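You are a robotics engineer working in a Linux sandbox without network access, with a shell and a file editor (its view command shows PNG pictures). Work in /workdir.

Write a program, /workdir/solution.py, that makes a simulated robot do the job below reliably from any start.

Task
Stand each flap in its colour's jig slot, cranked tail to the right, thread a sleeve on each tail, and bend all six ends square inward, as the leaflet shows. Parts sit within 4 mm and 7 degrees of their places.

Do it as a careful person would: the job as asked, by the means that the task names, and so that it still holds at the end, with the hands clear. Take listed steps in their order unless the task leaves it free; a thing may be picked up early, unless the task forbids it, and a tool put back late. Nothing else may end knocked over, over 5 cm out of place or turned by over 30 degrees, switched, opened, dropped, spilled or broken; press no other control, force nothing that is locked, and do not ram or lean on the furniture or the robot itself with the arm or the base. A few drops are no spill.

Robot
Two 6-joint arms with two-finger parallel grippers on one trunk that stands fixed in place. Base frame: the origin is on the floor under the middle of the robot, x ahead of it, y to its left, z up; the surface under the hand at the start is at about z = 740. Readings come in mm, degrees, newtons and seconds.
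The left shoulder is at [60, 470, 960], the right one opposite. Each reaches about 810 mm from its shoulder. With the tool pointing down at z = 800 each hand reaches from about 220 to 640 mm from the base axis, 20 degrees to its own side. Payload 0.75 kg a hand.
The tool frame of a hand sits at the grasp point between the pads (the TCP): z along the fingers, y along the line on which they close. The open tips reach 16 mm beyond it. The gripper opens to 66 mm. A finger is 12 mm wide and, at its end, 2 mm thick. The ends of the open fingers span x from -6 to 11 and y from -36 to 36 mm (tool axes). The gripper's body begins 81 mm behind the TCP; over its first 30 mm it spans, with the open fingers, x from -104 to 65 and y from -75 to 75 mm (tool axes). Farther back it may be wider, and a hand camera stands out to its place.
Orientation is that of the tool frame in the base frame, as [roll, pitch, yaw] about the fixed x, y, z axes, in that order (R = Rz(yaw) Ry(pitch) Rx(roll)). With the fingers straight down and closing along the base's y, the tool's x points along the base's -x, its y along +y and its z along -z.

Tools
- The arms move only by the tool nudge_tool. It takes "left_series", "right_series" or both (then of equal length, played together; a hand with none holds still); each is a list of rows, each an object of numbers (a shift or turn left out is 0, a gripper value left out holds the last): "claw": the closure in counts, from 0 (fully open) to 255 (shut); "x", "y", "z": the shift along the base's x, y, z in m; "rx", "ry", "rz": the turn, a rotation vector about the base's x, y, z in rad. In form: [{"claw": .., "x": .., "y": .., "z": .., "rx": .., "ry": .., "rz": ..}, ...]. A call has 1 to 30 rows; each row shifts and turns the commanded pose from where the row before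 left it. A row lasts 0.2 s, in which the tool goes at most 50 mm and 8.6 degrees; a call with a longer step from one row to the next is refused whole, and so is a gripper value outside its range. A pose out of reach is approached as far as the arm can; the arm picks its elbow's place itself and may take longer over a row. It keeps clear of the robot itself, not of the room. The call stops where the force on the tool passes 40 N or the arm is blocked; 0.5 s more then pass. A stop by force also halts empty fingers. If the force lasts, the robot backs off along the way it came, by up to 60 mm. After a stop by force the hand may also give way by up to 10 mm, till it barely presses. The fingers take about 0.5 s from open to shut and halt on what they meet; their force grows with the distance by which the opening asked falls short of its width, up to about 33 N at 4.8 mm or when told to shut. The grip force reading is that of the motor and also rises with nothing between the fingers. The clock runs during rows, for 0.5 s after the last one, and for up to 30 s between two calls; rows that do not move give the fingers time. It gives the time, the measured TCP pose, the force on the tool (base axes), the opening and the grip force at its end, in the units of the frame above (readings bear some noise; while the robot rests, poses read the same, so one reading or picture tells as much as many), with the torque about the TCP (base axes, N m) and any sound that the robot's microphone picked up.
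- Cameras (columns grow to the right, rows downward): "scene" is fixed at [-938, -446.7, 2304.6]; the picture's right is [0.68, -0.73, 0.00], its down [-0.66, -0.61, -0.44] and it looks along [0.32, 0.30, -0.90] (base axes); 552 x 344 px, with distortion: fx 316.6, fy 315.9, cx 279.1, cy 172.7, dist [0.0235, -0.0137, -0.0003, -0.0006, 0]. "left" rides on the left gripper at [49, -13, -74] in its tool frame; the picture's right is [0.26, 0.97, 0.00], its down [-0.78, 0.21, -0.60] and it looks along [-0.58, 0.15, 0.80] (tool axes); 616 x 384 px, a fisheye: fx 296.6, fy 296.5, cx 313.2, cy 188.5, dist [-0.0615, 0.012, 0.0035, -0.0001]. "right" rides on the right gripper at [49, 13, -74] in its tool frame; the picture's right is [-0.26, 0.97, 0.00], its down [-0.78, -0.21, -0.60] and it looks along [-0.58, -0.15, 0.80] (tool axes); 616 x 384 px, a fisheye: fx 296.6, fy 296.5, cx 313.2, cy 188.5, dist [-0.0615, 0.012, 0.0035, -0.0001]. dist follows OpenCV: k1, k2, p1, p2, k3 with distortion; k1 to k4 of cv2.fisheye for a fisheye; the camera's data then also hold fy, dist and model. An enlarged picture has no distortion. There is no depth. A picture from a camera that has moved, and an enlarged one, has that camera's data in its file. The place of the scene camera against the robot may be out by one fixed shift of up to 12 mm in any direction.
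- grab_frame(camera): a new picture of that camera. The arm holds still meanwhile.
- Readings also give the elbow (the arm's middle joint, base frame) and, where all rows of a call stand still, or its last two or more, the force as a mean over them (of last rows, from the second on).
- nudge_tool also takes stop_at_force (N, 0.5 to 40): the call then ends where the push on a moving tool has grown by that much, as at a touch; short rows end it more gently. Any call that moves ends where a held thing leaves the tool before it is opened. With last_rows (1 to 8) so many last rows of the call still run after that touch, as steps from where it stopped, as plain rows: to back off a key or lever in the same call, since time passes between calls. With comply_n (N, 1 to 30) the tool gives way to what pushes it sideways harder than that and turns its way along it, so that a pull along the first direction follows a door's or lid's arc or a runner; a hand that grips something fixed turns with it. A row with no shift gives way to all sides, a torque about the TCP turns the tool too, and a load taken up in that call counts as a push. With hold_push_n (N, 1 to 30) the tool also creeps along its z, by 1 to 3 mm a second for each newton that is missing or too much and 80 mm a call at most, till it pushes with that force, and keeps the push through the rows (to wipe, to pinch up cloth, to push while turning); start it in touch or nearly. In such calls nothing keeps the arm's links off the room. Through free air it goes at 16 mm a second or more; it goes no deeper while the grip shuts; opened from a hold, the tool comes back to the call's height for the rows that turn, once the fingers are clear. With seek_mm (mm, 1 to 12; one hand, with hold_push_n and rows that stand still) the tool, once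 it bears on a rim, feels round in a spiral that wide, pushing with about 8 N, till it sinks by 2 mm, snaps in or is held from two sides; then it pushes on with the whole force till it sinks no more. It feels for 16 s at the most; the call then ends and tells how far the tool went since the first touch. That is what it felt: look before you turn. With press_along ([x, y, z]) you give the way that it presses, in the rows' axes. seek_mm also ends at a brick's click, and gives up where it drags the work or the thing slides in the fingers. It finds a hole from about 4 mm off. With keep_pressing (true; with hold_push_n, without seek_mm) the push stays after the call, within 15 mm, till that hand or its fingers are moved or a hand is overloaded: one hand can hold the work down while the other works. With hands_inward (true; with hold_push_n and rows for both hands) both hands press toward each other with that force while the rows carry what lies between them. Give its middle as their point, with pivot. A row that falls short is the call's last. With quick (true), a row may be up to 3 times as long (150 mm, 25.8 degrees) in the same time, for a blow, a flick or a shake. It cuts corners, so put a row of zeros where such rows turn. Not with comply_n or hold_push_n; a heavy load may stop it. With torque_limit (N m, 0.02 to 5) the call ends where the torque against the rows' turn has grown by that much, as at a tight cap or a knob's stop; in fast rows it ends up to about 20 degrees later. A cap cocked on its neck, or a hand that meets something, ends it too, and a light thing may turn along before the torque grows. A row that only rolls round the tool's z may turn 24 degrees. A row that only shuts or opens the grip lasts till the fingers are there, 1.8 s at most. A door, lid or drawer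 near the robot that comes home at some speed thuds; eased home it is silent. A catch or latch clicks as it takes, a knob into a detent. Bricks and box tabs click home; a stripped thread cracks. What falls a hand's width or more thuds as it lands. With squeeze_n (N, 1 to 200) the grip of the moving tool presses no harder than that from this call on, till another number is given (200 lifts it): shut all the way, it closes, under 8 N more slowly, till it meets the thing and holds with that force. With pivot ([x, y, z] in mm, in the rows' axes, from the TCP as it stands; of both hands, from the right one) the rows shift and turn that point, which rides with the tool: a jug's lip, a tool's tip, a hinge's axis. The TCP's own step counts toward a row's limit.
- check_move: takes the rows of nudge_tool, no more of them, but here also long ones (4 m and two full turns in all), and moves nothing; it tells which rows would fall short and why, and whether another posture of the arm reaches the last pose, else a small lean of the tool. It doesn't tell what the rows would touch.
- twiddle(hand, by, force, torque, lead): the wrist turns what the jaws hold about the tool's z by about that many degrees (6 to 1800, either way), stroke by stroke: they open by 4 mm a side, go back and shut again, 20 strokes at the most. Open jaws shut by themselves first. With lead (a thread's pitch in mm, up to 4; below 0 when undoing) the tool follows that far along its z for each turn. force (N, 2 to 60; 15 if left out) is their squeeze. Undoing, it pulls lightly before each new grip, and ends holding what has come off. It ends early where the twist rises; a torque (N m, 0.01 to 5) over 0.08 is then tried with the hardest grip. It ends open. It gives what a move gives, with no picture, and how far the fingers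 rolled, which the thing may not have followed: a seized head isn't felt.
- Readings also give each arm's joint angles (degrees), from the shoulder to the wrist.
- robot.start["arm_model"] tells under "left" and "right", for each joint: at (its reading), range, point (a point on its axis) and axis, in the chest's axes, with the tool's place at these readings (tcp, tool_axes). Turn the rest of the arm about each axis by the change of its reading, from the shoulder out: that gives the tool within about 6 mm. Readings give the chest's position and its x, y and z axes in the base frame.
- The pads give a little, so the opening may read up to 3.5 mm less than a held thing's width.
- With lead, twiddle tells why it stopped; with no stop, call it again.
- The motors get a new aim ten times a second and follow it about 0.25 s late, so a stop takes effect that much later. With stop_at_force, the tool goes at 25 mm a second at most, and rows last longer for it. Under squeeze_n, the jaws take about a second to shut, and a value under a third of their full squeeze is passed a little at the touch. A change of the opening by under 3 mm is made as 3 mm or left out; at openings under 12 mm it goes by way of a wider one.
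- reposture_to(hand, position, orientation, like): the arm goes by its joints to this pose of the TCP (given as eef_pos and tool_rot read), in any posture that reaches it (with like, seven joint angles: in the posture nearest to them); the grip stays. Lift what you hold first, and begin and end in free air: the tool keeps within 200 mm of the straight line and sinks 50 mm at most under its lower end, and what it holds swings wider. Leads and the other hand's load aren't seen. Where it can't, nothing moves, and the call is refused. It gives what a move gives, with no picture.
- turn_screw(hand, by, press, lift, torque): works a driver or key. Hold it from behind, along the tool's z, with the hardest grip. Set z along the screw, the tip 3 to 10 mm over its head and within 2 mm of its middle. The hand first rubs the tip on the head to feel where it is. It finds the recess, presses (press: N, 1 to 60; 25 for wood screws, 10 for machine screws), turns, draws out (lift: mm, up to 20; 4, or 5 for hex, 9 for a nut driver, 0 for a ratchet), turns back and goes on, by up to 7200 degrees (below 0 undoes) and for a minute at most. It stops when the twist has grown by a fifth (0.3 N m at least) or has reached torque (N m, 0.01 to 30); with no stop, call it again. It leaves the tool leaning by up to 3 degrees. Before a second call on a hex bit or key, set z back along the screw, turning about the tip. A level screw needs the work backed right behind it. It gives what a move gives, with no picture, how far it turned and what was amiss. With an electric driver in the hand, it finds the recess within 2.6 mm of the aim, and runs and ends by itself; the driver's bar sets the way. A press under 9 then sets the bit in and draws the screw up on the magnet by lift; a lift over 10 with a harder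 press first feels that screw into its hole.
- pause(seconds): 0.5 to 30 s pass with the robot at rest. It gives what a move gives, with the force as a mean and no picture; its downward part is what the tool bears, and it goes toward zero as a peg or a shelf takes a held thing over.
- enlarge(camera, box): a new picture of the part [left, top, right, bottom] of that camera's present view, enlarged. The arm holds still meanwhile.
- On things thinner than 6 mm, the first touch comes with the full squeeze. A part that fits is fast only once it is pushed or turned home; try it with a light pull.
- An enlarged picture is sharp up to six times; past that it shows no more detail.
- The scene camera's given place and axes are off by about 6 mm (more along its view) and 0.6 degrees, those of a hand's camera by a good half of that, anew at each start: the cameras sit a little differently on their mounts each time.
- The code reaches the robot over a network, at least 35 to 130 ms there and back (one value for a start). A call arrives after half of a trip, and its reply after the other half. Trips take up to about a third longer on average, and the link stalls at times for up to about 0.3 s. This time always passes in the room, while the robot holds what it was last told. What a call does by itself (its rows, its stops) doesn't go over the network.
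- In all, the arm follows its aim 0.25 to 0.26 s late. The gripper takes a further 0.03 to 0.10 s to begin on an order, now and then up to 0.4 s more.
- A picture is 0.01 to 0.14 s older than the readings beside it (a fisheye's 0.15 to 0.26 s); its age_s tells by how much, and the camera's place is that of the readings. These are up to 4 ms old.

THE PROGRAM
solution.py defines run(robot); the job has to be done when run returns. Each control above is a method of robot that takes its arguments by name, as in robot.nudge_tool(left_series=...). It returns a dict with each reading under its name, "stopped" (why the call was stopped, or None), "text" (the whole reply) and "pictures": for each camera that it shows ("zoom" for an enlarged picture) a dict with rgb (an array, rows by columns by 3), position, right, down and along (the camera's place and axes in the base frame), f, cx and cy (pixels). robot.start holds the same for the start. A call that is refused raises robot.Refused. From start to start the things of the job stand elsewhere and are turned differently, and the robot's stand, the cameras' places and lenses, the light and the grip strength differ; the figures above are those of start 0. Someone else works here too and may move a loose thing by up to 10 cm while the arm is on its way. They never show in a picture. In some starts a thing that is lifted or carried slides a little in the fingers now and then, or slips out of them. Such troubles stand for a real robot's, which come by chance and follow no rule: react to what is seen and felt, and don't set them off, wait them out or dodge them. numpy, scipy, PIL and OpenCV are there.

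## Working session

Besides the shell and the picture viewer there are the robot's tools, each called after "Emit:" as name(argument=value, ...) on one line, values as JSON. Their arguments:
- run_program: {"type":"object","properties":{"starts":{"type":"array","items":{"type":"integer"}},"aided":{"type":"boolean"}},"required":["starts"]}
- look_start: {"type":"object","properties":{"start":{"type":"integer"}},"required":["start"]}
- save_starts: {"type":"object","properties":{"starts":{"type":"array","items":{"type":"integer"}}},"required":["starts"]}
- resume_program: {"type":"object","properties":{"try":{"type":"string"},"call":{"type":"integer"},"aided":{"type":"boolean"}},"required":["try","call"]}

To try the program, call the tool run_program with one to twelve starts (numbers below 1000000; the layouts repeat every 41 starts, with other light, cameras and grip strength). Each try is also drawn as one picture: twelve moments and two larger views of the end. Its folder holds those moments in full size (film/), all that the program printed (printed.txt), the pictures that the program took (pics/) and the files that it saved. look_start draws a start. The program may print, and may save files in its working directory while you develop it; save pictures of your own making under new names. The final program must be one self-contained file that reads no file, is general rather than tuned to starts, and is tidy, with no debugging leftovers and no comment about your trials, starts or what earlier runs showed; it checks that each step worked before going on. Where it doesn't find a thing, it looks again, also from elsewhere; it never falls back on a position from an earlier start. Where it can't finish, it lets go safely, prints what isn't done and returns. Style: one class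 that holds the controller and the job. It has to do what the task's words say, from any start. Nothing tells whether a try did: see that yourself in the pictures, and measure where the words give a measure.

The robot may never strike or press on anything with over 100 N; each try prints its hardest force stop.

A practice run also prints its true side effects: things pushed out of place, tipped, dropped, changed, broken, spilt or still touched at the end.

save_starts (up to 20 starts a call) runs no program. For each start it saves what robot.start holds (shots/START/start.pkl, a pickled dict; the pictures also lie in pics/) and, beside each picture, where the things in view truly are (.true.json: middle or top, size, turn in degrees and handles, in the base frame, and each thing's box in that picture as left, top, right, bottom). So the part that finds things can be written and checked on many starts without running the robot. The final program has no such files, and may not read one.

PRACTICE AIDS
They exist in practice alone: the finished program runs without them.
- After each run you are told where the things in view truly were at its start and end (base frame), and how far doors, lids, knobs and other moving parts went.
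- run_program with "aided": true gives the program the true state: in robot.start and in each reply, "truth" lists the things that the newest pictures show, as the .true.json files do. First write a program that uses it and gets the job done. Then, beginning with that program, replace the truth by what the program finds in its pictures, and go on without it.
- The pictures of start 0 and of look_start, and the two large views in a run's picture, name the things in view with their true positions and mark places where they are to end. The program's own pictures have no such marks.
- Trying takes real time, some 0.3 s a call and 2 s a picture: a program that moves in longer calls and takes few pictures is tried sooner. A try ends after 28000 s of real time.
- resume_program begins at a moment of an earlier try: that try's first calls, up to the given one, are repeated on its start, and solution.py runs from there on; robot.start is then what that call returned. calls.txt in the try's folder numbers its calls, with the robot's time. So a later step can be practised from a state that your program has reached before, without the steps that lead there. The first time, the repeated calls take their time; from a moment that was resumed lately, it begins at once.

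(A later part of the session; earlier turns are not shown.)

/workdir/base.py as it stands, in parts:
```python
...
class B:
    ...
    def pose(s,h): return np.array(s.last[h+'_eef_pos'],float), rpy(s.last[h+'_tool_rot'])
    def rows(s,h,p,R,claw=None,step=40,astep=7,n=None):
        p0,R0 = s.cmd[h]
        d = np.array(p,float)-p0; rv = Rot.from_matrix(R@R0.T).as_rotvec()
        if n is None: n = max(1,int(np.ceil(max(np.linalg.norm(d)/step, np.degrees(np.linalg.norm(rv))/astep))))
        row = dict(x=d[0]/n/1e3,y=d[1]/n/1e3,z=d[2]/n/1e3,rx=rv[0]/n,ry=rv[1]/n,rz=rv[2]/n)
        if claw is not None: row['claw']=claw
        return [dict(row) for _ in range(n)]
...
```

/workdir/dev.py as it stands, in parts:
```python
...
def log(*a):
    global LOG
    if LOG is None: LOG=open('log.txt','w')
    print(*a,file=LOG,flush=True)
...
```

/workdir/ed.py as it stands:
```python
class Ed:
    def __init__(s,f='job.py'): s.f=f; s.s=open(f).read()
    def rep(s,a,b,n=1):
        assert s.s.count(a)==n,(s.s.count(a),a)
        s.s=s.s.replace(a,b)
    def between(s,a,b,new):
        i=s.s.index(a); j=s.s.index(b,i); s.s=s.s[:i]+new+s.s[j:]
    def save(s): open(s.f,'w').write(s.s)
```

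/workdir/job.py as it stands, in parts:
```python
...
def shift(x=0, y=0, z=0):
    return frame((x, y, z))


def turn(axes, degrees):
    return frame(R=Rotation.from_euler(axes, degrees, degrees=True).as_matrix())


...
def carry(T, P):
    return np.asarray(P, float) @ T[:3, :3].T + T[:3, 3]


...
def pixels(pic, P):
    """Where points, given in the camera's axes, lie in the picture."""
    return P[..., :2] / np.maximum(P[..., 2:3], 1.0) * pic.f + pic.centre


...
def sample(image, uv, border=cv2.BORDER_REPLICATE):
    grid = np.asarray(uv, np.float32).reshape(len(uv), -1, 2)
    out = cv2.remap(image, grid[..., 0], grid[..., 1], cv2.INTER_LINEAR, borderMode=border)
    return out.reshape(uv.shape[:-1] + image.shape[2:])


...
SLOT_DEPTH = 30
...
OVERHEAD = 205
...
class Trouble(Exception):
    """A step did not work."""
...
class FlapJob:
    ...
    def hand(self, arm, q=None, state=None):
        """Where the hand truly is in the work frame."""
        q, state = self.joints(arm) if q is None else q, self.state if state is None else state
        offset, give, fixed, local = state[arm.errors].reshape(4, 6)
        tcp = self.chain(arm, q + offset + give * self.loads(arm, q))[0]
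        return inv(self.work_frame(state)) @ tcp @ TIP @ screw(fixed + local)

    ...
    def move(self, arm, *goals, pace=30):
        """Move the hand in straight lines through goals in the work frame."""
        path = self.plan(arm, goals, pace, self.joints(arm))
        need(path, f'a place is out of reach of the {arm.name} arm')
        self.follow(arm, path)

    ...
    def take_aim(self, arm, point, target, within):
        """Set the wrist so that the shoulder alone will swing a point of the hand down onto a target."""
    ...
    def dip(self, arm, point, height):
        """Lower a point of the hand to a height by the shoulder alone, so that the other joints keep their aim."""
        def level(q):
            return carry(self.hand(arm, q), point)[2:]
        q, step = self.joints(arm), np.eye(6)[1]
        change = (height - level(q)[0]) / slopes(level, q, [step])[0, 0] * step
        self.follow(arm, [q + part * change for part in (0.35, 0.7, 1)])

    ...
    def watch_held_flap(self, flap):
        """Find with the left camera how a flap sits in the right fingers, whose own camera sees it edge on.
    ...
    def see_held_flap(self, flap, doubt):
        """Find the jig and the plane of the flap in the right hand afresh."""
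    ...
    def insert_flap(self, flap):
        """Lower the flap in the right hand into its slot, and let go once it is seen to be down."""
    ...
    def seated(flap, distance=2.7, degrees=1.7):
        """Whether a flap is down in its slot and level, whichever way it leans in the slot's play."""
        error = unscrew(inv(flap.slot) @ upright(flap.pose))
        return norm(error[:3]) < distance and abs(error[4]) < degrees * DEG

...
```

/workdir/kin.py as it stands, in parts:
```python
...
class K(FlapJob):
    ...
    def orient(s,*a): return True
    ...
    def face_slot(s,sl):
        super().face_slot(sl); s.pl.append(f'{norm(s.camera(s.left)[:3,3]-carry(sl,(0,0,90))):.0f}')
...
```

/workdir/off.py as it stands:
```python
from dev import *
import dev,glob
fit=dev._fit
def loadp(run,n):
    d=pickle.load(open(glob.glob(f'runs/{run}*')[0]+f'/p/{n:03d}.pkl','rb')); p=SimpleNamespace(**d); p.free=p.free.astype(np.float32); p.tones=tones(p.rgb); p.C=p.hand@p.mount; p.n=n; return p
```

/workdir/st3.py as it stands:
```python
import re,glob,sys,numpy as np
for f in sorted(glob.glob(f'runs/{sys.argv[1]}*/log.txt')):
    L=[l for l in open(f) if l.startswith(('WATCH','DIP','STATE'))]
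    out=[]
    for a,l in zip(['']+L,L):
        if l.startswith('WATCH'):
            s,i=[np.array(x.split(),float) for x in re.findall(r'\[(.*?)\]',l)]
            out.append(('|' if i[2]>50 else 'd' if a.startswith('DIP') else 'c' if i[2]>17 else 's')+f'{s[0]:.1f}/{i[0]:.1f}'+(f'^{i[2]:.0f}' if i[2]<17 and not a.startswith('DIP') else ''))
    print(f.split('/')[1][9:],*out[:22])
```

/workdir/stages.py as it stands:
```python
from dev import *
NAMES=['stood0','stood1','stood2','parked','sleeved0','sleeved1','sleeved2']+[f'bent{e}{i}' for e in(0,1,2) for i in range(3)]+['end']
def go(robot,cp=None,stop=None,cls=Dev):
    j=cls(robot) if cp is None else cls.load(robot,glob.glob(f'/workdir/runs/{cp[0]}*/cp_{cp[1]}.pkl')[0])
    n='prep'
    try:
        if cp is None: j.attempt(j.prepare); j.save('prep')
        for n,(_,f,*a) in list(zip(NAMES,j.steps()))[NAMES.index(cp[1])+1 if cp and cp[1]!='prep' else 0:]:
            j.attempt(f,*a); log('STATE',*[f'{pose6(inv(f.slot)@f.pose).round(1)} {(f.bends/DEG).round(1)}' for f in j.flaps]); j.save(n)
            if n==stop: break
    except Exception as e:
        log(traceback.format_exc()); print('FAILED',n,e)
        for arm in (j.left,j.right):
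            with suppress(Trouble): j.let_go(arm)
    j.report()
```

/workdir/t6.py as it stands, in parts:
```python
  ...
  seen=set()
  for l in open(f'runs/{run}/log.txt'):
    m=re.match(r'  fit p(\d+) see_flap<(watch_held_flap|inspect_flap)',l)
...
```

```bash
cd /workdir && cat > t7.py <<'EOF'
from off import *
import re
ims=[];k=0
for run in ('026_start63','026_start61','026_start67','026_start68','026_start47','026_start66'):
    L=open(f'runs/{run}/log.txt').read().split('\n'); c=0
    for a,l in zip(L,L[1:]):
        if l.startswith('WATCH'):
            i=np.array(re.findall(r'\[(.*?)\]',l)[1].split(),float); n=int(re.search(r'p(\d+)',a).group(1))
            if 6<i[2]<15 and c<(4 if run[-2:] in('63','61') else 1):
                c+=1; p=loadp(run,n); f=max(j for j,f in enumerate(p.flaps) if f[0][2,3]>-5)
                u,v=pixels(p,carry(inv(p.C)@SLOTS[f],(-38,0,33))).astype(int)
                im=cv2.resize(cv2.getRectSubPix(p.rgb,(90,90),(float(u),float(v))),None,fx=4,fy=4,interpolation=cv2.INTER_CUBIC)[::-1,::-1,::-1].copy()
                cv2.putText(im,f'{run[9:]} p{n} {i[[0,1,2,4,5]]}',(4,18),0,.45,(0,255,255),1); ims.append(im)
cv2.imwrite('v.png',np.vstack([np.hstack(ims[i:i+4]) for i in(0,4,8)]))
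EOF
python t7.py
```

```text
(no output)
```

View /workdir/v.png

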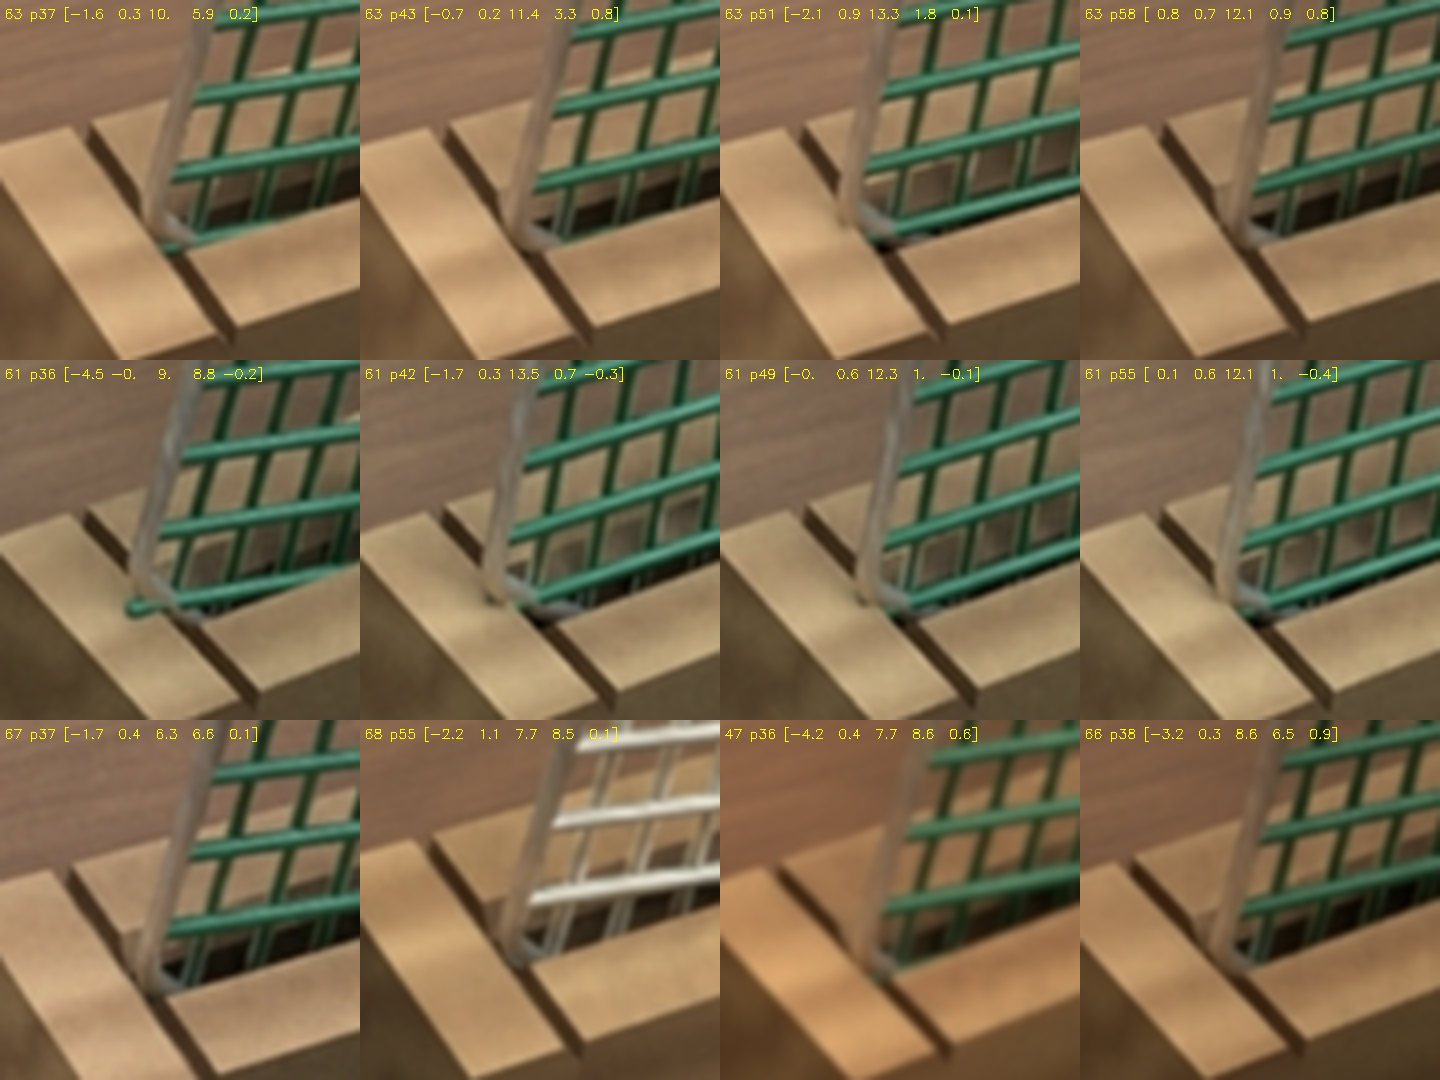

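```bash
cd /workdir && cat > t8.py <<'EOF'
from off import *
def ortho(p,T,xs,ys,plane):
    X,Y=np.meshgrid(xs,ys); P=np.stack([X,0*X,Y] if plane=='xz' else [X,Y,0*X],-1)
    im=sample(p.rgb,pixels(p,carry(inv(p.C)@T,P)))[:,:,::-1].copy()
    for x in(-44,-42,-40,40,42,44):
        u=int(np.argmin(abs(xs-x))); im[::6,u]=(0,0,255)
    return im
xs=np.arange(-56,56,.08); rows=[]
p=loadp('026_start62',int(sys.argv[1])); q=loadp('026_start62',int(sys.argv[1])+1)
im=ortho(p,q.flaps[0][0],xs,np.arange(30,-5,-.08),'xz')
for z in(0,5,10,15): im[int((30-z)/.08),::6]=(0,255,255)
rows.append(im)
for run,n,s in eval(sys.argv[2]):
    p=loadp(run,n); rows.append(ortho(p,SLOTS[s]@shift(z=30),xs,np.arange(8,-8,-.08),'xy'))
cv2.imwrite('v.png',np.vstack(rows))
EOF
grep -E "^move|fit_furn|FLAP" runs/026_start62/log.txt | cut -c1-110 | sed -n '8,16p;44,56p'; python t8.py 28 "[('026_start62',10,1),('026_start62',10,0),('026_start62',34,1)]"
```

```text
  fit p4 fit_furniture<find_jig share 0.86 n 1403 chi 2 x [18.37  5.64  5.7   1.23 -1.78 -1.15] sd [0.89 1.37 
move c17 t26 right tour at [-141.9  -16.9  221.2] err [0.7 0.5 0.7] q [ 43. -10. 117.  -5.  41.  11.] dq [-0.0
  fit p5 fit_furniture<orient share 0.89 n 999 chi 0 x [-0.37  0.06 -0.2   0.38  0.18  0.27] sd [0.71 0.93 0.4
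move c19 t30 right tour at [  -3.9 -201.7  202.8] err [-0.6  0.6 -0.9] q [  -6.   16.   90.   36.   75. -100.]
  fit p6 fit_furniture<orient share 0.88 n 910 chi 1 x [ 0.6  -0.51 -2.5   0.06  0.18  0.03] sd [0.44 0.52 0.4
move c21 t34 right tour at [ -62.4 -201.2  209.8] err [-0.3 -0.3  0.7] q [  8.  -2. 106.   9.  61. -35.] dq [ 
  fit p7 fit_furniture<orient share 0.84 n 768 chi 2 x [ 1.13 -1.21 -0.21 -0.16 -0.05 -0.1 ] sd [0.83 0.78 0.3
move c23 t38 right tour at [-102.4 -178.8  217. ] err [-0.5 -0.6  0.5] q [ 22.  -7. 111. -10.  63.  45.] dq [-
  fit p8 fit_furniture<orient share 0.90 n 750 chi 1 x [-0.85 -0.72 -0.29 -0.24  0.09 -0.01] sd [0.68 0.71 0.3
move c58 t91 right hand_over at [-107.4  118.3  274.9] err [ 0.7 -0.6 -0.3] q [ 36.  11.  88.  46.  55. -72.] 
  FLAP p24 hand_over share 0.80 merit 0.71 n 217 moved [ 0.  -0.9  1.3 -0.3 -0.   0.4] bends [ 0.1 -0.1]
move c60 t94 right hand_over at [-107.9  169.5  229.5] err [ 0.8 -1.4 -0.1] q [ 41.  20.  85.  47.  48. -72.] 
  FLAP p25 hand_over share 0.82 merit 0.79 n 203 moved [ 0.3  0.   0.3  0.  -0.1 -0.1] bends [ 0.1 -0.1]
move c64 t103 left hand_over at [-184.   522.1  281.3] err [-1.1 -0.5  0.7] q [ 29. -17. 107.  -2.  82.  29.] 
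move c65 t105 right insert_flap at [-69.8 103.9 221.1] err [ 0.2 -0.1 -0.4] q [ 32.  18.  88.  49.  53. -81.] 
move c66 t107 right insert_flap at [ -1.4 104.7 116.6] err [-1.4  0.7  0.1] q [ 27.  37.  78.  54.  51. -92.] 
  fit p26 fit_furniture<orient share 0.77 n 284 chi 2 x [-1.42 -1.65 -0.46  0.03  0.02  0.05] sd [0.32 0.44 0.
move c69 t112 left face_slot at [-146.3  325.8  227.8] err [ 0.7 -0.8  0.2] q [ 45.  -8. 123.  16.  17. -18.] 
  fit p27 fit_furniture<orient share 0.75 n 1081 chi 2 x [ 0.68 -0.66 -0.88  0.07 -0.07  0.1 ] sd [0.5  0.61 0
  FLAP p28 watch_held_flap share 0.81 merit 0.79 n 222 moved [ 0.9  0.7  0.3  0.2 -0.6  0. ] bends [0.1 0. ]
  fit p29 fit_furniture<orient share 0.80 n 229 chi 1 x [-0.14 -0.1  -0.29 -0.04  0.05  0.08] sd [0.25 0.34 0.
  FLAP p30 see_held_flap share 0.82 merit 0.81 n 64 moved [-0.   0.1  0.  -0.2  0.  -0.1] bends [0.1 0. ]
```

View /workdir/v.png

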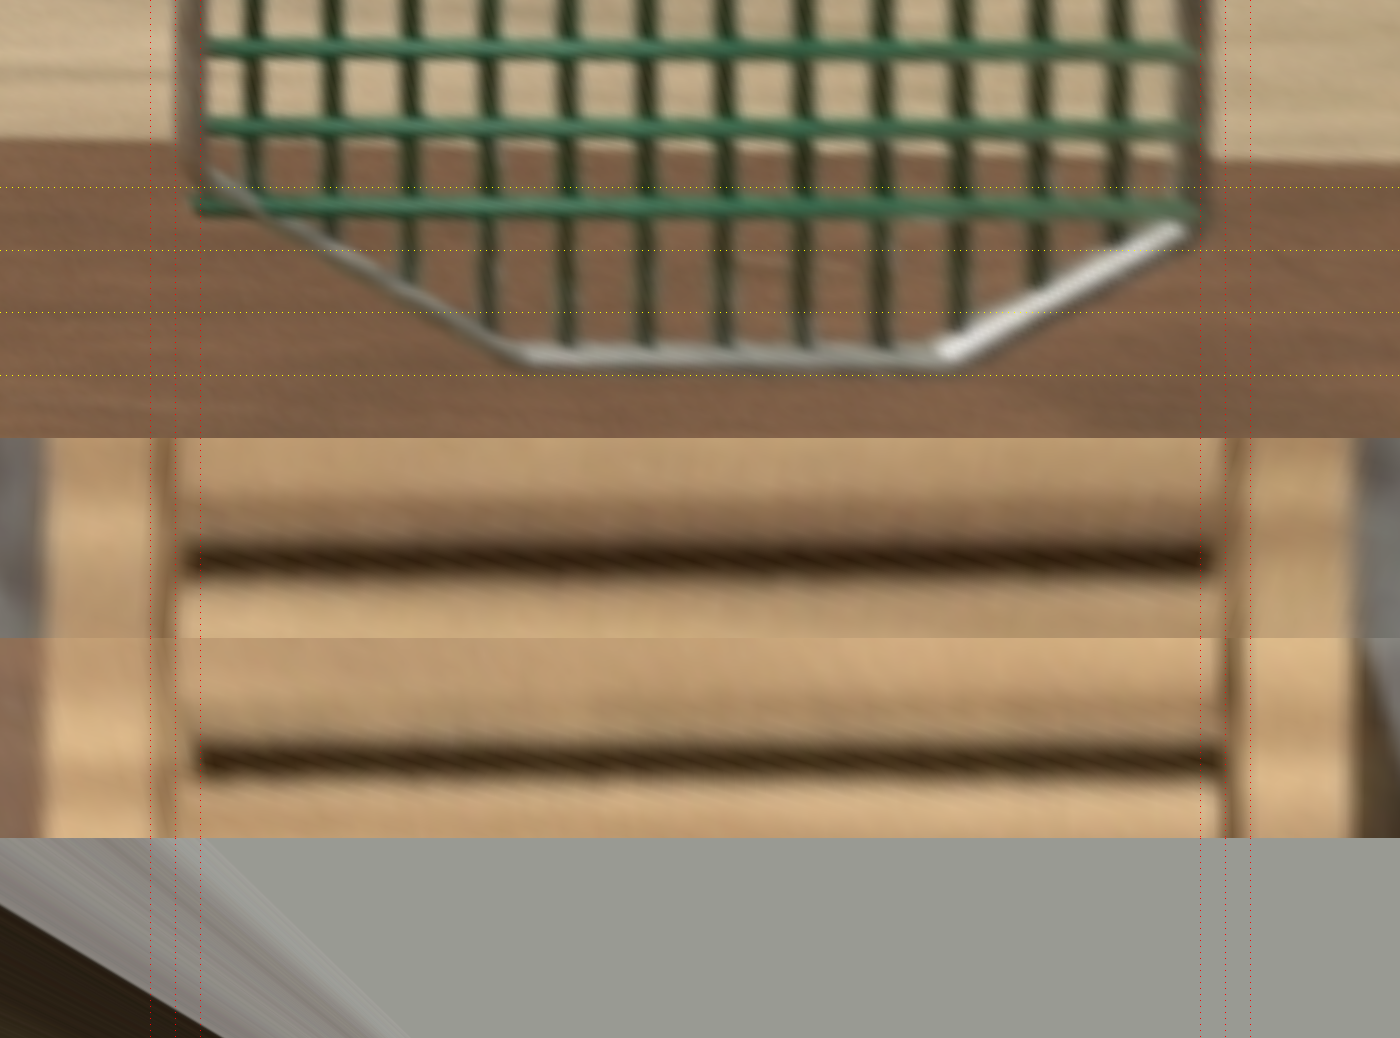

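```bash
cd /workdir && python - <<'EOF'
from ed import Ed
e=Ed()
e.between("    def insert_flap(self","        else:\n            raise Trouble('a flap does not go into its slot')",'''    def insert_flap(self, flap):
        """Lower the flap in the right hand into its slot, and let go once it is seen to be down.

        The mesh has a square corner under the leg, so that goes in first, well clear of the slot's end.
        """
        arm, slot = self.right, flap.slot
        if self.hand(arm)[2, 3] > OVERHEAD:
            self.move(arm, shift(-70, 0, 170) @ slot @ inv(arm.held))
        self.move(arm, shift(z=65) @ slot @ TIPPED @ inv(arm.held))
        self.orient(arm, carry(slot, (0, 0, SLOT_DEPTH)), 130)
        self.face_slot(slot)
        self.watch_held_flap(flap)
        self.see_held_flap(flap, 1)
        for _ in range(6):
            self.move(arm, shift(z=SLOT_DEPTH + 9) @ slot @ TIPPED @ inv(arm.held), pace=10)
            self.see_held_flap(flap, 0.3)
            foot, mouth = arm.held[:3, 3], carry(slot, TIPPED[:3, 3] + (0, 0, SLOT_DEPTH - 0.5))
            self.take_aim(arm, foot, mouth, 0.7)
            self.dip(arm, foot, mouth[2] - 8)
            self.see_held_flap(flap, 0.3)
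            if self.watch_held_flap(flap) < SLOT_DEPTH - 4:
                self.move(arm, shift(z=16) @ slot @ TIPPED @ inv(arm.held), slot @ shift(0.5) @ inv(arm.held), pace=8)
                self.watch_held_flap(flap)
                if self.seated(flap, 5, 3):
                    break
''')
e.rep("Give the place of its foot in the frame of its slot.","Give the height of its foot over the bottom of its slot.")
e.rep("return carry(inv(flap.slot), flap.pose[:3, 3])\n","return flap.pose[2, 3] - flap.slot[2, 3]\n")
e.rep("STAND_OFF = shift(z=-55)\n","TIPPED = shift(2.8) @ turn('y', -5)\nSTAND_OFF = shift(z=-55)\n")
e.save()
EOF
python kin.py | cut -c1-40; cat > solution.py <<'EOF'
import sys; sys.path.insert(0,'/workdir')
from stages import go
def run(robot): go(robot,stop='stood2')
EOF
```

```text
460 -240 ok ['320', '320', '380', 's0', 
460 -190 ok ['320', '320', '320', 's0', 
510 -190 ok ['380', '320', '320', 's0', 
460 -290 ok ['320', '320', '440', 's0', 
510 -240 ok ['320', '320', '380', 's0', 
460 -340 ok ['320', '380', '500', 's0', 
560 -140 ok ['380', '320', '320', 's0', 
510 -140 ok ['380', '320', '320', 's0', 
460 -140 ok ['380', '320', '320', 's0', 
560 -190 ok ['380', '320', '380', 's0', 
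510 -290 ok ['320', '320', '440', 's0', 
```

Emit:
run_program(starts=[61,63,57,67,68,117,75,66])

```text
start 61: the program ran to its end; ended at 277 s after 195 calls; force stops 0; side effects: none; picture: runs/027_start61/film.png
truly, at the start (base frame, mm): green leaf flap middle [485.0, 138.0, 820.0], turned 0.0 degrees; white leaf flap middle [485.0, 73.0, 820.0], turned 0.0 degrees; black leaf flap middle [485.0, 203.0, 820.0], turned 0.0 degrees; black flap leg end middle [440.0, 205.0, 880.0], turned to -0.0 degrees (shut -110.0, open 110.0); green flap leg end middle [440.0, 140.0, 880.0], turned to -0.0 degrees (shut -110.0, open 110.0); black flap tail end middle [530.0, 206.0, 898.0], turned to 0.0 degrees (shut -110.0, open 110.0); green flap tail end middle [530.0, 141.0, 898.0], turned to 0.0 degrees (shut -110.0, open 110.0); flap work board middle [480.0, -190.0, 760.0], turned -90.0 degrees; flap jig middle [510.0, -190.0, 781.0], turned -90.0 degrees
truly, at the end (base frame, mm): green leaf flap middle [511.0, -64.0, 836.0], turned -90.0 degrees; barrel sleeve middle [480.0, -460.0, 775.0], turned -90.0 degrees; white leaf flap middle [512.0, -195.0, 836.0], turned -90.0 degrees; black leaf flap middle [511.0, -324.0, 836.0], turned -90.0 degrees; black flap tail end middle [511.0, -369.0, 914.0], turned to 0.0 degrees (shut -110.0, open 110.0); black flap leg end middle [511.0, -279.0, 896.0], turned to -0.0 degrees (shut -110.0, open 110.0); white flap tail end middle [516.0, -240.0, 914.0], turned to 0.0 degrees (shut -110.0, open 110.0); green flap tail end middle [512.0, -109.0, 914.0], turned to 0.0 degrees (shut -110.0, open 110.0); white flap leg end middle [515.0, -150.0, 896.0], turned to -0.0 degrees (shut -110.0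, open 110.0); green flap leg end middle [511.0, -19.0, 896.0], turned to -0.0 degrees (shut -110.0, open 110.0); flap jig middle [510.0, -190.0, 781.0], turned -90.0 degrees; flap work board middle [480.0, -190.0, 760.0], turned -90.0 degrees; flap batch leaflet middle [818.0, -296.0, 873.0], turned -95.0 degrees
truly, parts that move: black flap leg end turns from -110 (shut) to 110 (open) degrees: -0 at the start, -0 to -0 on the way, -0 at the end; green flap leg end turns from -110 (shut) to 110 (open) degrees: -0 at the start, -0 to -0 on the way, -0 at the end; black flap tail end turns from -110 (shut) to 110 (open) degrees: 0 at the start, 0 to 0 on the way, 0 at the end; green flap tail end turns from -110 (shut) to 110 (open) degrees: 0 at the start, 0 to 0 on the way, 0 at the end; white flap leg end turns from -110 (shut) to 110 (open) degrees: 0 at the start, 0 to 0 on the way, -0 at the end; white flap tail end turns from -110 (shut) to 110 (open) degrees: -0 at the start, -0 to -0 on the way, 0 at the end

start 63: the program ran to its end; ended at 263 s after 185 calls; force stops 0; side effects: none; picture: runs/027_start63/film.png
truly, at the start (base frame, mm): green leaf flap middle [435.0, 88.0, 820.0], turned 0.0 degrees; barrel sleeve middle [430.0, -510.0, 775.0], turned -90.0 degrees; white leaf flap middle [435.0, 23.0, 820.0], turned 0.0 degrees; barrel sleeve middle [430.0, -570.0, 775.0], turned -90.0 degrees; black leaf flap middle [435.0, 153.0, 820.0], turned 0.0 degrees; barrel sleeve middle [430.0, -630.0, 775.0], turned -90.0 degrees; black flap leg end middle [390.0, 155.0, 880.0], turned to -0.0 degrees (shut -110.0, open 110.0); green flap leg end middle [390.0, 90.0, 880.0], turned to -0.0 degrees (shut -110.0, open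 110.0); black flap tail end middle [480.0, 156.0, 898.0], turned to 0.0 degrees (shut -110.0, open 110.0); green flap tail end middle [480.0, 91.0, 898.0], turned to 0.0 degrees (shut -110.0, open 110.0); white flap leg end middle [390.0, 25.0, 880.0], turned to 0.0 degrees (shut -110.0, open 110.0); flap jig middle [460.0, -240.0, 781.0], turned -90.0 degrees; flap work board middle [430.0, -240.0, 760.0], turned -90.0 degrees
truly, at the end (base frame, mm): green leaf flap middle [462.0, -114.0, 836.0], turned -90.0 degrees; barrel sleeve middle [430.0, -510.0, 775.0], turned -90.0 degrees; white leaf flap middle [462.0, -246.0, 836.0], turned -90.0 degrees; black leaf flap middle [462.0, -376.0, 836.0], turned -90.0 degrees; black flap tail end middle [464.0, -421.0, 914.0], turned to 0.0 degrees (shut -110.0, open 110.0); black flap leg end middle [463.0, -331.0, 896.0], turned to -0.0 degrees (shut -110.0, open 110.0); white flap tail end middle [466.0, -291.0, 914.0], turned to 0.0 degrees (shut -110.0, open 110.0); green flap tail end middle [464.0, -159.0, 914.0], turned to 0.0 degrees (shut -110.0, open 110.0); white flap leg end middle [465.0, -201.0, 896.0], turned to -0.0 degrees (shut -110.0, open 110.0); green flap leg end middle [464.0, -69.0, 896.0], turned to -0.0 degrees (shut -110.0, open 110.0); flap jig middle [460.0, -240.0, 781.0], turned -90.0 degrees; flap work board middle [430.0, -240.0, 760.0], turned -90.0 degrees; flap batch leaflet middle [763.0, -269.0, 873.0], turned -100.0 degrees
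truly, parts that move: black flap leg end turns from -110 (shut) to 110 (open) degrees: -0 at the start, -0 to -0 on the way, -0 at the end; green flap leg end turns from -110 (shut) to 110 (open) degrees: -0 at the start, -0 to -0 on the way, -0 at the end; black flap tail end turns from -110 (shut) to 110 (open) degrees: 0 at the start, 0 to 0 on the way, 0 at the end; green flap tail end turns from -110 (shut) to 110 (open) degrees: 0 at the start, 0 to 0 on the way, 0 at the end; white flap leg end turns from -110 (shut) to 110 (open) degrees: 0 at the start, 0 to 0 on the way, -0 at the end; white flap tail end turns from -110 (shut) to 110 (open) degrees: -0 at the start, -0 to -0 on the way, 0 at the end

start 57: the program ran to its end; ended at 267 s after 182 calls; force stops 0; side effects: none; picture: runs/027_start57/film.png
truly, at the start (base frame, mm): green leaf flap middle [435.0, 88.0, 820.0], turned 0.0 degrees; barrel sleeve middle [430.0, -510.0, 775.0], turned -90.0 degrees; white leaf flap middle [435.0, 23.0, 820.0], turned 0.0 degrees; barrel sleeve middle [430.0, -570.0, 775.0], turned -90.0 degrees; black leaf flap middle [435.0, 153.0, 820.0], turned 0.0 degrees; barrel sleeve middle [430.0, -630.0, 775.0], turned -90.0 degrees; black flap leg end middle [390.0, 155.0, 880.0], turned to -0.0 degrees (shut -110.0, open 110.0); green flap leg end middle [390.0, 90.0, 880.0], turned to -0.0 degrees (shut -110.0, open 110.0); white flap leg end middle [390.0, 25.0, 880.0], turned to 0.0 degrees (shut -110.0, open 110.0); green flap tail end middle [480.0, 91.0, 898.0], turned to 0.0 degrees (shut -110.0, open 110.0); flap jig middle [460.0, -240.0, 781.0], turned -90.0 degrees; flap work board middle [430.0, -240.0, 760.0], turned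 -90.0 degrees
truly, at the end (base frame, mm): green leaf flap middle [461.0, -115.0, 836.0], turned -90.0 degrees; barrel sleeve middle [430.0, -510.0, 775.0], turned -90.0 degrees; white leaf flap middle [462.0, -245.0, 836.0], turned -90.0 degrees; black leaf flap middle [462.0, -376.0, 836.0], turned -90.0 degrees; black flap tail end middle [465.0, -421.0, 914.0], turned to 0.0 degrees (shut -110.0, open 110.0); black flap leg end middle [464.0, -331.0, 896.0], turned to -0.0 degrees (shut -110.0, open 110.0); white flap tail end middle [466.0, -290.0, 914.0], turned to 0.0 degrees (shut -110.0, open 110.0); green flap tail end middle [462.0, -160.0, 914.0], turned to 0.0 degrees (shut -110.0, open 110.0); green flap leg end middle [461.0, -70.0, 896.0], turned to -0.0 degrees (shut -110.0, open 110.0); flap jig middle [460.0, -240.0, 781.0], turned -90.0 degrees; flap work board middle [430.0, -240.0, 760.0], turned -90.0 degrees; flap batch leaflet middle [789.0, -226.0, 873.0], turned -78.0 degrees
truly, parts that move: black flap leg end turns from -110 (shut) to 110 (open) degrees: -0 at the start, -0 to -0 on the way, -0 at the end; green flap leg end turns from -110 (shut) to 110 (open) degrees: -0 at the start, -0 to -0 on the way, -0 at the end; white flap leg end turns from -110 (shut) to 110 (open) degrees: 0 at the start, 0 to 0 on the way, -0 at the end; green flap tail end turns from -110 (shut) to 110 (open) degrees: 0 at the start, 0 to 0 on the way, 0 at the end; black flap tail end turns from -110 (shut) to 110 (open) degrees: 0 at the start, 0 to 0 on the way, 0 at the end; white flap tail end turns from -110 (shut) to 110 (open) degrees: -0 at the start, -0 to -0 on the way, 0 at the end

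start 67: the program ran to its end; ended at 265 s after 181 calls; force stops 0; side effects: none; picture: runs/027_start67/film.png
truly, at the start (base frame, mm): green leaf flap middle [435.0, 88.0, 820.0], turned 0.0 degrees; barrel sleeve middle [430.0, -510.0, 775.0], turned -90.0 degrees; white leaf flap middle [435.0, 23.0, 820.0], turned 0.0 degrees; barrel sleeve middle [430.0, -570.0, 775.0], turned -90.0 degrees; black leaf flap middle [435.0, 153.0, 820.0], turned 0.0 degrees; barrel sleeve middle [430.0, -630.0, 775.0], turned -90.0 degrees; black flap leg end middle [390.0, 156.0, 880.0], turned to -0.0 degrees (shut -110.0, open 110.0); black flap tail end middle [480.0, 156.0, 898.0], turned to 0.0 degrees (shut -110.0, open 110.0); green flap leg end middle [390.0, 91.0, 880.0], turned to -0.0 degrees (shut -110.0, open 110.0); white flap leg end middle [390.0, 26.0, 880.0], turned to 0.0 degrees (shut -110.0, open 110.0); flap jig middle [460.0, -240.0, 781.0], turned -90.0 degrees; flap work board middle [430.0, -240.0, 760.0], turned -90.0 degrees
truly, at the end (base frame, mm): green leaf flap middle [461.0, -114.0, 836.0], turned -90.0 degrees; barrel sleeve middle [430.0, -510.0, 775.0], turned -90.0 degrees; white leaf flap middle [458.0, -245.0, 836.0], turned -90.0 degrees; black leaf flap middle [461.0, -375.0, 836.0], turned -90.0 degrees; black flap tail end middle [462.0, -420.0, 914.0], turned to 0.0 degrees (shut -110.0, open 110.0); black flap leg end middle [462.0, -330.0, 896.0], turned to -0.0 degrees (shut -110.0, open 110.0); white flap tail end middle [454.0, -290.0, 914.0], turned to 0.0 degrees (shut -110.0, open 110.0); white flap leg end middle [455.0, -200.0, 896.0], turned to -0.0 degrees (shut -110.0, open 110.0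); green flap leg end middle [461.0, -69.0, 896.0], turned to -0.0 degrees (shut -110.0, open 110.0); flap jig middle [460.0, -240.0, 781.0], turned -90.0 degrees; flap work board middle [430.0, -240.0, 760.0], turned -90.0 degrees; flap batch leaflet middle [782.0, -263.0, 873.0], turned -91.0 degrees
truly, parts that move: black flap leg end turns from -110 (shut) to 110 (open) degrees: -0 at the start, -0 to -0 on the way, -0 at the end; black flap tail end turns from -110 (shut) to 110 (open) degrees: 0 at the start, 0 to 0 on the way, 0 at the end; green flap leg end turns from -110 (shut) to 110 (open) degrees: -0 at the start, -0 to -0 on the way, -0 at the end; white flap leg end turns from -110 (shut) to 110 (open) degrees: 0 at the start, 0 to 0 on the way, -0 at the end; green flap tail end turns from -110 (shut) to 110 (open) degrees: 0 at the start, 0 to 0 on the way, 0 at the end; white flap tail end turns from -110 (shut) to 110 (open) degrees: -0 at the start, -0 to -0 on the way, 0 at the end

start 68: the program ran to its end; ended at 265 s after 185 calls; force stops 0; side effects: none; picture: runs/027_start68/film.png
truly, at the start (base frame, mm): green leaf flap middle [435.0, 88.0, 820.0], turned 0.0 degrees; barrel sleeve middle [430.0, -510.0, 775.0], turned -90.0 degrees; white leaf flap middle [435.0, 23.0, 820.0], turned 0.0 degrees; barrel sleeve middle [430.0, -570.0, 775.0], turned -90.0 degrees; black leaf flap middle [435.0, 153.0, 820.0], turned 0.0 degrees; barrel sleeve middle [430.0, -630.0, 775.0], turned -90.0 degrees; black flap leg end middle [390.0, 155.0, 880.0], turned to -0.0 degrees (shut -110.0, open 110.0); green flap leg end middle [390.0, 90.0, 880.0], turned to -0.0 degrees (shut -110.0, open 110.0); white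 flap leg end middle [390.0, 25.0, 880.0], turned to 0.0 degrees (shut -110.0, open 110.0); flap jig middle [460.0, -240.0, 781.0], turned -90.0 degrees; flap work board middle [430.0, -240.0, 760.0], turned -90.0 degrees
truly, at the end (base frame, mm): green leaf flap middle [462.0, -115.0, 836.0], turned -90.0 degrees; barrel sleeve middle [430.0, -510.0, 775.0], turned -90.0 degrees; white leaf flap middle [461.0, -246.0, 836.0], turned -90.0 degrees; black leaf flap middle [461.0, -375.0, 836.0], turned -90.0 degrees; black flap tail end middle [462.0, -420.0, 914.0], turned to 0.0 degrees (shut -110.0, open 110.0); black flap leg end middle [462.0, -330.0, 896.0], turned to -0.0 degrees (shut -110.0, open 110.0); white flap tail end middle [462.0, -291.0, 914.0], turned to 0.0 degrees (shut -110.0, open 110.0); white flap leg end middle [462.0, -201.0, 896.0], turned to -0.0 degrees (shut -110.0, open 110.0); flap jig middle [460.0, -240.0, 781.0], turned -90.0 degrees; flap work board middle [430.0, -240.0, 760.0], turned -90.0 degrees; flap batch leaflet middle [775.0, -219.0, 873.0], turned -93.0 degrees
truly, parts that move: black flap leg end turns from -110 (shut) to 110 (open) degrees: -0 at the start, -0 to -0 on the way, -0 at the end; green flap leg end turns from -110 (shut) to 110 (open) degrees: -0 at the start, -0 to -0 on the way, -0 at the end; white flap leg end turns from -110 (shut) to 110 (open) degrees: 0 at the start, 0 to 0 on the way, -0 at the end; black flap tail end turns from -110 (shut) to 110 (open) degrees: 0 at the start, 0 to 0 on the way, 0 at the end; green flap tail end turns from -110 (shut) to 110 (open) degrees: 0 at the start, 0 to 0 on the way, 0 at the end; white flap tail end turns from -110 (shut) to 110 (open) degrees: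 -0 at the start, -0 to -0 on the way, 0 at the end

start 117: the program ran to its end; ended at 268 s after 187 calls; force stops 0; side effects: none; picture: runs/027_start117/film.png
truly, at the start (base frame, mm): green leaf flap middle [535.0, 188.0, 820.0], turned 0.0 degrees; white leaf flap middle [535.0, 123.0, 820.0], turned 0.0 degrees; black leaf flap middle [535.0, 253.0, 820.0], turned 0.0 degrees; barrel sleeve middle [530.0, -530.0, 775.0], turned -90.0 degrees; black flap leg end middle [490.0, 256.0, 880.0], turned to -0.0 degrees (shut -110.0, open 110.0); black flap tail end middle [580.0, 256.0, 898.0], turned to 0.0 degrees (shut -110.0, open 110.0); green flap tail end middle [580.0, 191.0, 898.0], turned to 0.0 degrees (shut -110.0, open 110.0); flap work board middle [530.0, -140.0, 760.0], turned -90.0 degrees; flap jig middle [560.0, -140.0, 781.0], turned -90.0 degrees
truly, at the end (base frame, mm): green leaf flap middle [562.0, -15.0, 836.0], turned -90.0 degrees; barrel sleeve middle [530.0, -410.0, 775.0], turned -90.0 degrees; white leaf flap middle [561.0, -145.0, 836.0], turned -90.0 degrees; black leaf flap middle [563.0, -275.0, 836.0], turned -90.0 degrees; black flap tail end middle [567.0, -320.0, 914.0], turned to -0.0 degrees (shut -110.0, open 110.0); black flap leg end middle [566.0, -230.0, 896.0], turned to 0.0 degrees (shut -110.0, open 110.0); green flap tail end middle [565.0, -60.0, 914.0], turned to 0.0 degrees (shut -110.0, open 110.0); white flap tail end middle [562.0, -190.0, 914.0], turned to 0.0 degrees (shut -110.0, open 110.0); flap jig middle [560.0, -140.0, 781.0], turned -90.0 degrees; flap work board middle [530.0, -140.0, 760.0], turned -90.0 degrees; flap batch leaflet middle [814.0, -158.0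, 873.0], turned -91.0 degrees
truly, parts that move: black flap leg end turns from -110 (shut) to 110 (open) degrees: -0 at the start, -0 to -0 on the way, 0 at the end; black flap tail end turns from -110 (shut) to 110 (open) degrees: 0 at the start, 0 to 0 on the way, -0 at the end; green flap tail end turns from -110 (shut) to 110 (open) degrees: 0 at the start, 0 to 0 on the way, 0 at the end; green flap leg end turns from -110 (shut) to 110 (open) degrees: -0 at the start, -0 to -0 on the way, -0 at the end; white flap leg end turns from -110 (shut) to 110 (open) degrees: 0 at the start, 0 to 0 on the way, -0 at the end; white flap tail end turns from -110 (shut) to 110 (open) degrees: -0 at the start, -0 to -0 on the way, 0 at the end

start 75: the program ran to its end; ended at 271 s after 179 calls; force stops 0; side effects: none; picture: runs/027_start75/film.png
truly, at the start (base frame, mm): green leaf flap middle [435.0, -12.0, 820.0], turned 0.0 degrees; barrel sleeve middle [430.0, -610.0, 775.0], turned -90.0 degrees; white leaf flap middle [435.0, -77.0, 820.0], turned 0.0 degrees; barrel sleeve middle [430.0, -670.0, 775.0], turned -90.0 degrees; black leaf flap middle [435.0, 53.0, 820.0], turned 0.0 degrees; barrel sleeve middle [430.0, -730.0, 775.0], turned -90.0 degrees; black flap leg end middle [390.0, 55.0, 880.0], turned to -0.0 degrees (shut -110.0, open 110.0); green flap leg end middle [390.0, -10.0, 880.0], turned to -0.0 degrees (shut -110.0, open 110.0); black flap tail end middle [480.0, 56.0, 898.0], turned to 0.0 degrees (shut -110.0, open 110.0); white flap leg end middle [390.0, -75.0, 880.0], turned to 0.0 degrees (shut -110.0, open 110.0); flap jig middle [460.0, -340.0, 781.0], turned -90.0 degrees; white flap tail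 end middle [480.0, -74.0, 898.0], turned to -0.0 degrees (shut -110.0, open 110.0); flap work board middle [430.0, -340.0, 760.0], turned -90.0 degrees; flap batch leaflet middle [739.0, -382.0, 873.0], turned -82.0 degrees
truly, at the end (base frame, mm): green leaf flap middle [461.0, -215.0, 836.0], turned -90.0 degrees; barrel sleeve middle [430.0, -610.0, 775.0], turned -90.0 degrees; white leaf flap middle [462.0, -345.0, 836.0], turned -90.0 degrees; barrel sleeve middle [430.0, -670.0, 775.0], turned -90.0 degrees; black leaf flap middle [461.0, -474.0, 836.0], turned -90.0 degrees; black flap tail end middle [461.0, -519.0, 914.0], turned to 0.0 degrees (shut -110.0, open 110.0); black flap leg end middle [461.0, -429.0, 896.0], turned to -0.0 degrees (shut -110.0, open 110.0); white flap tail end middle [466.0, -390.0, 914.0], turned to 0.0 degrees (shut -110.0, open 110.0); green flap leg end middle [461.0, -170.0, 896.0], turned to -0.0 degrees (shut -110.0, open 110.0); flap jig middle [460.0, -340.0, 781.0], turned -90.0 degrees; flap work board middle [430.0, -340.0, 760.0], turned -90.0 degrees; white flap leg end middle [465.0, -300.0, 896.0], turned to -0.0 degrees (shut -110.0, open 110.0); flap batch leaflet middle [739.0, -382.0, 873.0], turned -82.0 degrees
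truly, parts that move: black flap leg end turns from -110 (shut) to 110 (open) degrees: -0 at the start, -0 to -0 on the way, -0 at the end; green flap leg end turns from -110 (shut) to 110 (open) degrees: -0 at the start, -0 to -0 on the way, -0 at the end; black flap tail end turns from -110 (shut) to 110 (open) degrees: 0 at the start, 0 to 0 on the way, 0 at the end; white flap leg end turns from -110 (shut) to 110 (open) degrees: 0 at the start, 0 to 0 on the way, -0 at the end; white flap tail end turns from -110 (shut) to 110 (open) degrees: -0 at the start, -0 to -0 on the way, 0 at the end; green flap tail end turns from -110 (shut) to 110 (open) degrees: 0 at the start, 0 to 0 on the way, 0 at the end

start 66: the program ran to its end; ended at 254 s after 177 calls; force stops 0; side effects: none; picture: runs/027_start66/film.png
truly, at the start (base frame, mm): green leaf flap middle [485.0, 138.0, 820.0], turned 0.0 degrees; barrel sleeve middle [480.0, -460.0, 775.0], turned -90.0 degrees; white leaf flap middle [485.0, 73.0, 820.0], turned 0.0 degrees; barrel sleeve middle [480.0, -520.0, 775.0], turned -90.0 degrees; black leaf flap middle [485.0, 203.0, 820.0], turned 0.0 degrees; barrel sleeve middle [480.0, -580.0, 775.0], turned -90.0 degrees; green flap leg end middle [440.0, 140.0, 880.0], turned to -0.0 degrees (shut -110.0, open 110.0); white flap leg end middle [440.0, 75.0, 880.0], turned to 0.0 degrees (shut -110.0, open 110.0); black flap leg end middle [440.0, 205.0, 880.0], turned to -0.0 degrees (shut -110.0, open 110.0); green flap tail end middle [530.0, 141.0, 898.0], turned to 0.0 degrees (shut -110.0, open 110.0); flap jig middle [510.0, -190.0, 781.0], turned -90.0 degrees; flap work board middle [480.0, -190.0, 760.0],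 turned -90.0 degrees
truly, at the end (base frame, mm): green leaf flap middle [512.0, -64.0, 836.0], turned -90.0 degrees; barrel sleeve middle [480.0, -460.0, 775.0], turned -90.0 degrees; white leaf flap middle [511.0, -196.0, 836.0], turned -90.0 degrees; black leaf flap middle [510.0, -326.0, 836.0], turned -91.0 degrees; black flap tail end middle [509.0, -371.0, 914.0], turned to 0.0 degrees (shut -110.0, open 110.0); black flap leg end middle [510.0, -281.0, 896.0], turned to -0.0 degrees (shut -110.0, open 110.0); white flap leg end middle [511.0, -151.0, 896.0], turned to -0.0 degrees (shut -110.0, open 110.0); green flap tail end middle [514.0, -109.0, 914.0], turned to 0.0 degrees (shut -110.0, open 110.0); white flap tail end middle [511.0, -241.0, 914.0], turned to 0.0 degrees (shut -110.0, open 110.0); green flap leg end middle [513.0, -19.0, 896.0], turned to -0.0 degrees (shut -110.0, open 110.0); flap jig middle [510.0, -190.0, 781.0], turned -90.0 degrees; flap work board middle [480.0, -190.0, 760.0], turned -90.0 degrees; flap batch leaflet middle [797.0, -128.0, 873.0], turned -84.0 degrees
truly, parts that move: green flap leg end turns from -110 (shut) to 110 (open) degrees: -0 at the start, -0 to -0 on the way, -0 at the end; white flap leg end turns from -110 (shut) to 110 (open) degrees: 0 at the start, 0 to 0 on the way, -0 at the end; black flap leg end turns from -110 (shut) to 110 (open) degrees: -0 at the start, -0 to -0 on the way, -0 at the end; green flap tail end turns from -110 (shut) to 110 (open) degrees: 0 at the start, 0 to 0 on the way, 0 at the end; black flap tail end turns from -110 (shut) to 110 (open) degrees: 0 at the start, 0 to 0 on the way, 0 at the end; white flap tail end turns from -110 (shut) to 110 (open) degrees: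 -0 at the start, -0 to -0 on the way, 0 at the end
```

```bash
cd /workdir; python st3.py 027
```

```text
117 |-0.4/2.2 d-1.0/4.3 s-0.0/0.0^1 |-0.0/2.0 d-0.5/3.5 s-0.3/-0.5^0 |0.1/5.5 d-0.8/3.1 s-0.3/0.7^-1
57 |0.7/4.3 d0.0/4.2 s0.5/0.4^0 |0.1/4.2 d-0.5/2.6 s0.6/1.2^0 |-0.1/2.8 d-1.3/1.1 s0.3/1.1^-0
61 |-0.1/5.7 d0.1/4.8 s0.4/-0.3^-0 |1.0/3.6 d-1.3/2.6 s0.4/-0.0^0 |2.6/4.5 d-0.4/3.1 s-6.8/-1.3^6 d-0.8/1.4 s-0.6/1.9^0
63 |1.4/3.8 d-0.2/4.1 s-0.4/0.0^1 |-1.1/1.6 d0.8/4.2 d-0.4/2.8 s0.6/0.9^-0 |0.5/4.2 d-1.6/0.7 s-0.3/0.3^1
66 |1.3/5.5 d0.1/3.7 s0.3/1.0^0 |-0.6/1.9 d-1.0/3.8 s0.6/0.6^1 |0.7/3.9 d-1.0/1.2 s-0.2/0.1^1
67 |1.0/2.0 d-0.6/4.0 s0.1/-0.1^1 |0.5/4.8 d-0.7/2.9 s0.2/-0.1^0 |0.5/3.8 d-1.5/1.0 s0.4/-0.9^1
68 |-0.1/5.2 d0.2/4.2 s1.0/0.9^0 |0.1/4.2 d-0.3/2.4 s0.6/0.7^0 |3.1/8.8 d-0.7/1.3 s0.9/2.0^0
75 |0.9/3.1 d0.2/3.1 s-0.2/-0.2^1 |1.7/5.9 d-1.0/1.6 s0.8/1.4^-1 |4.4/8.3 d0.4/1.5 s-0.1/1.0^-0
```

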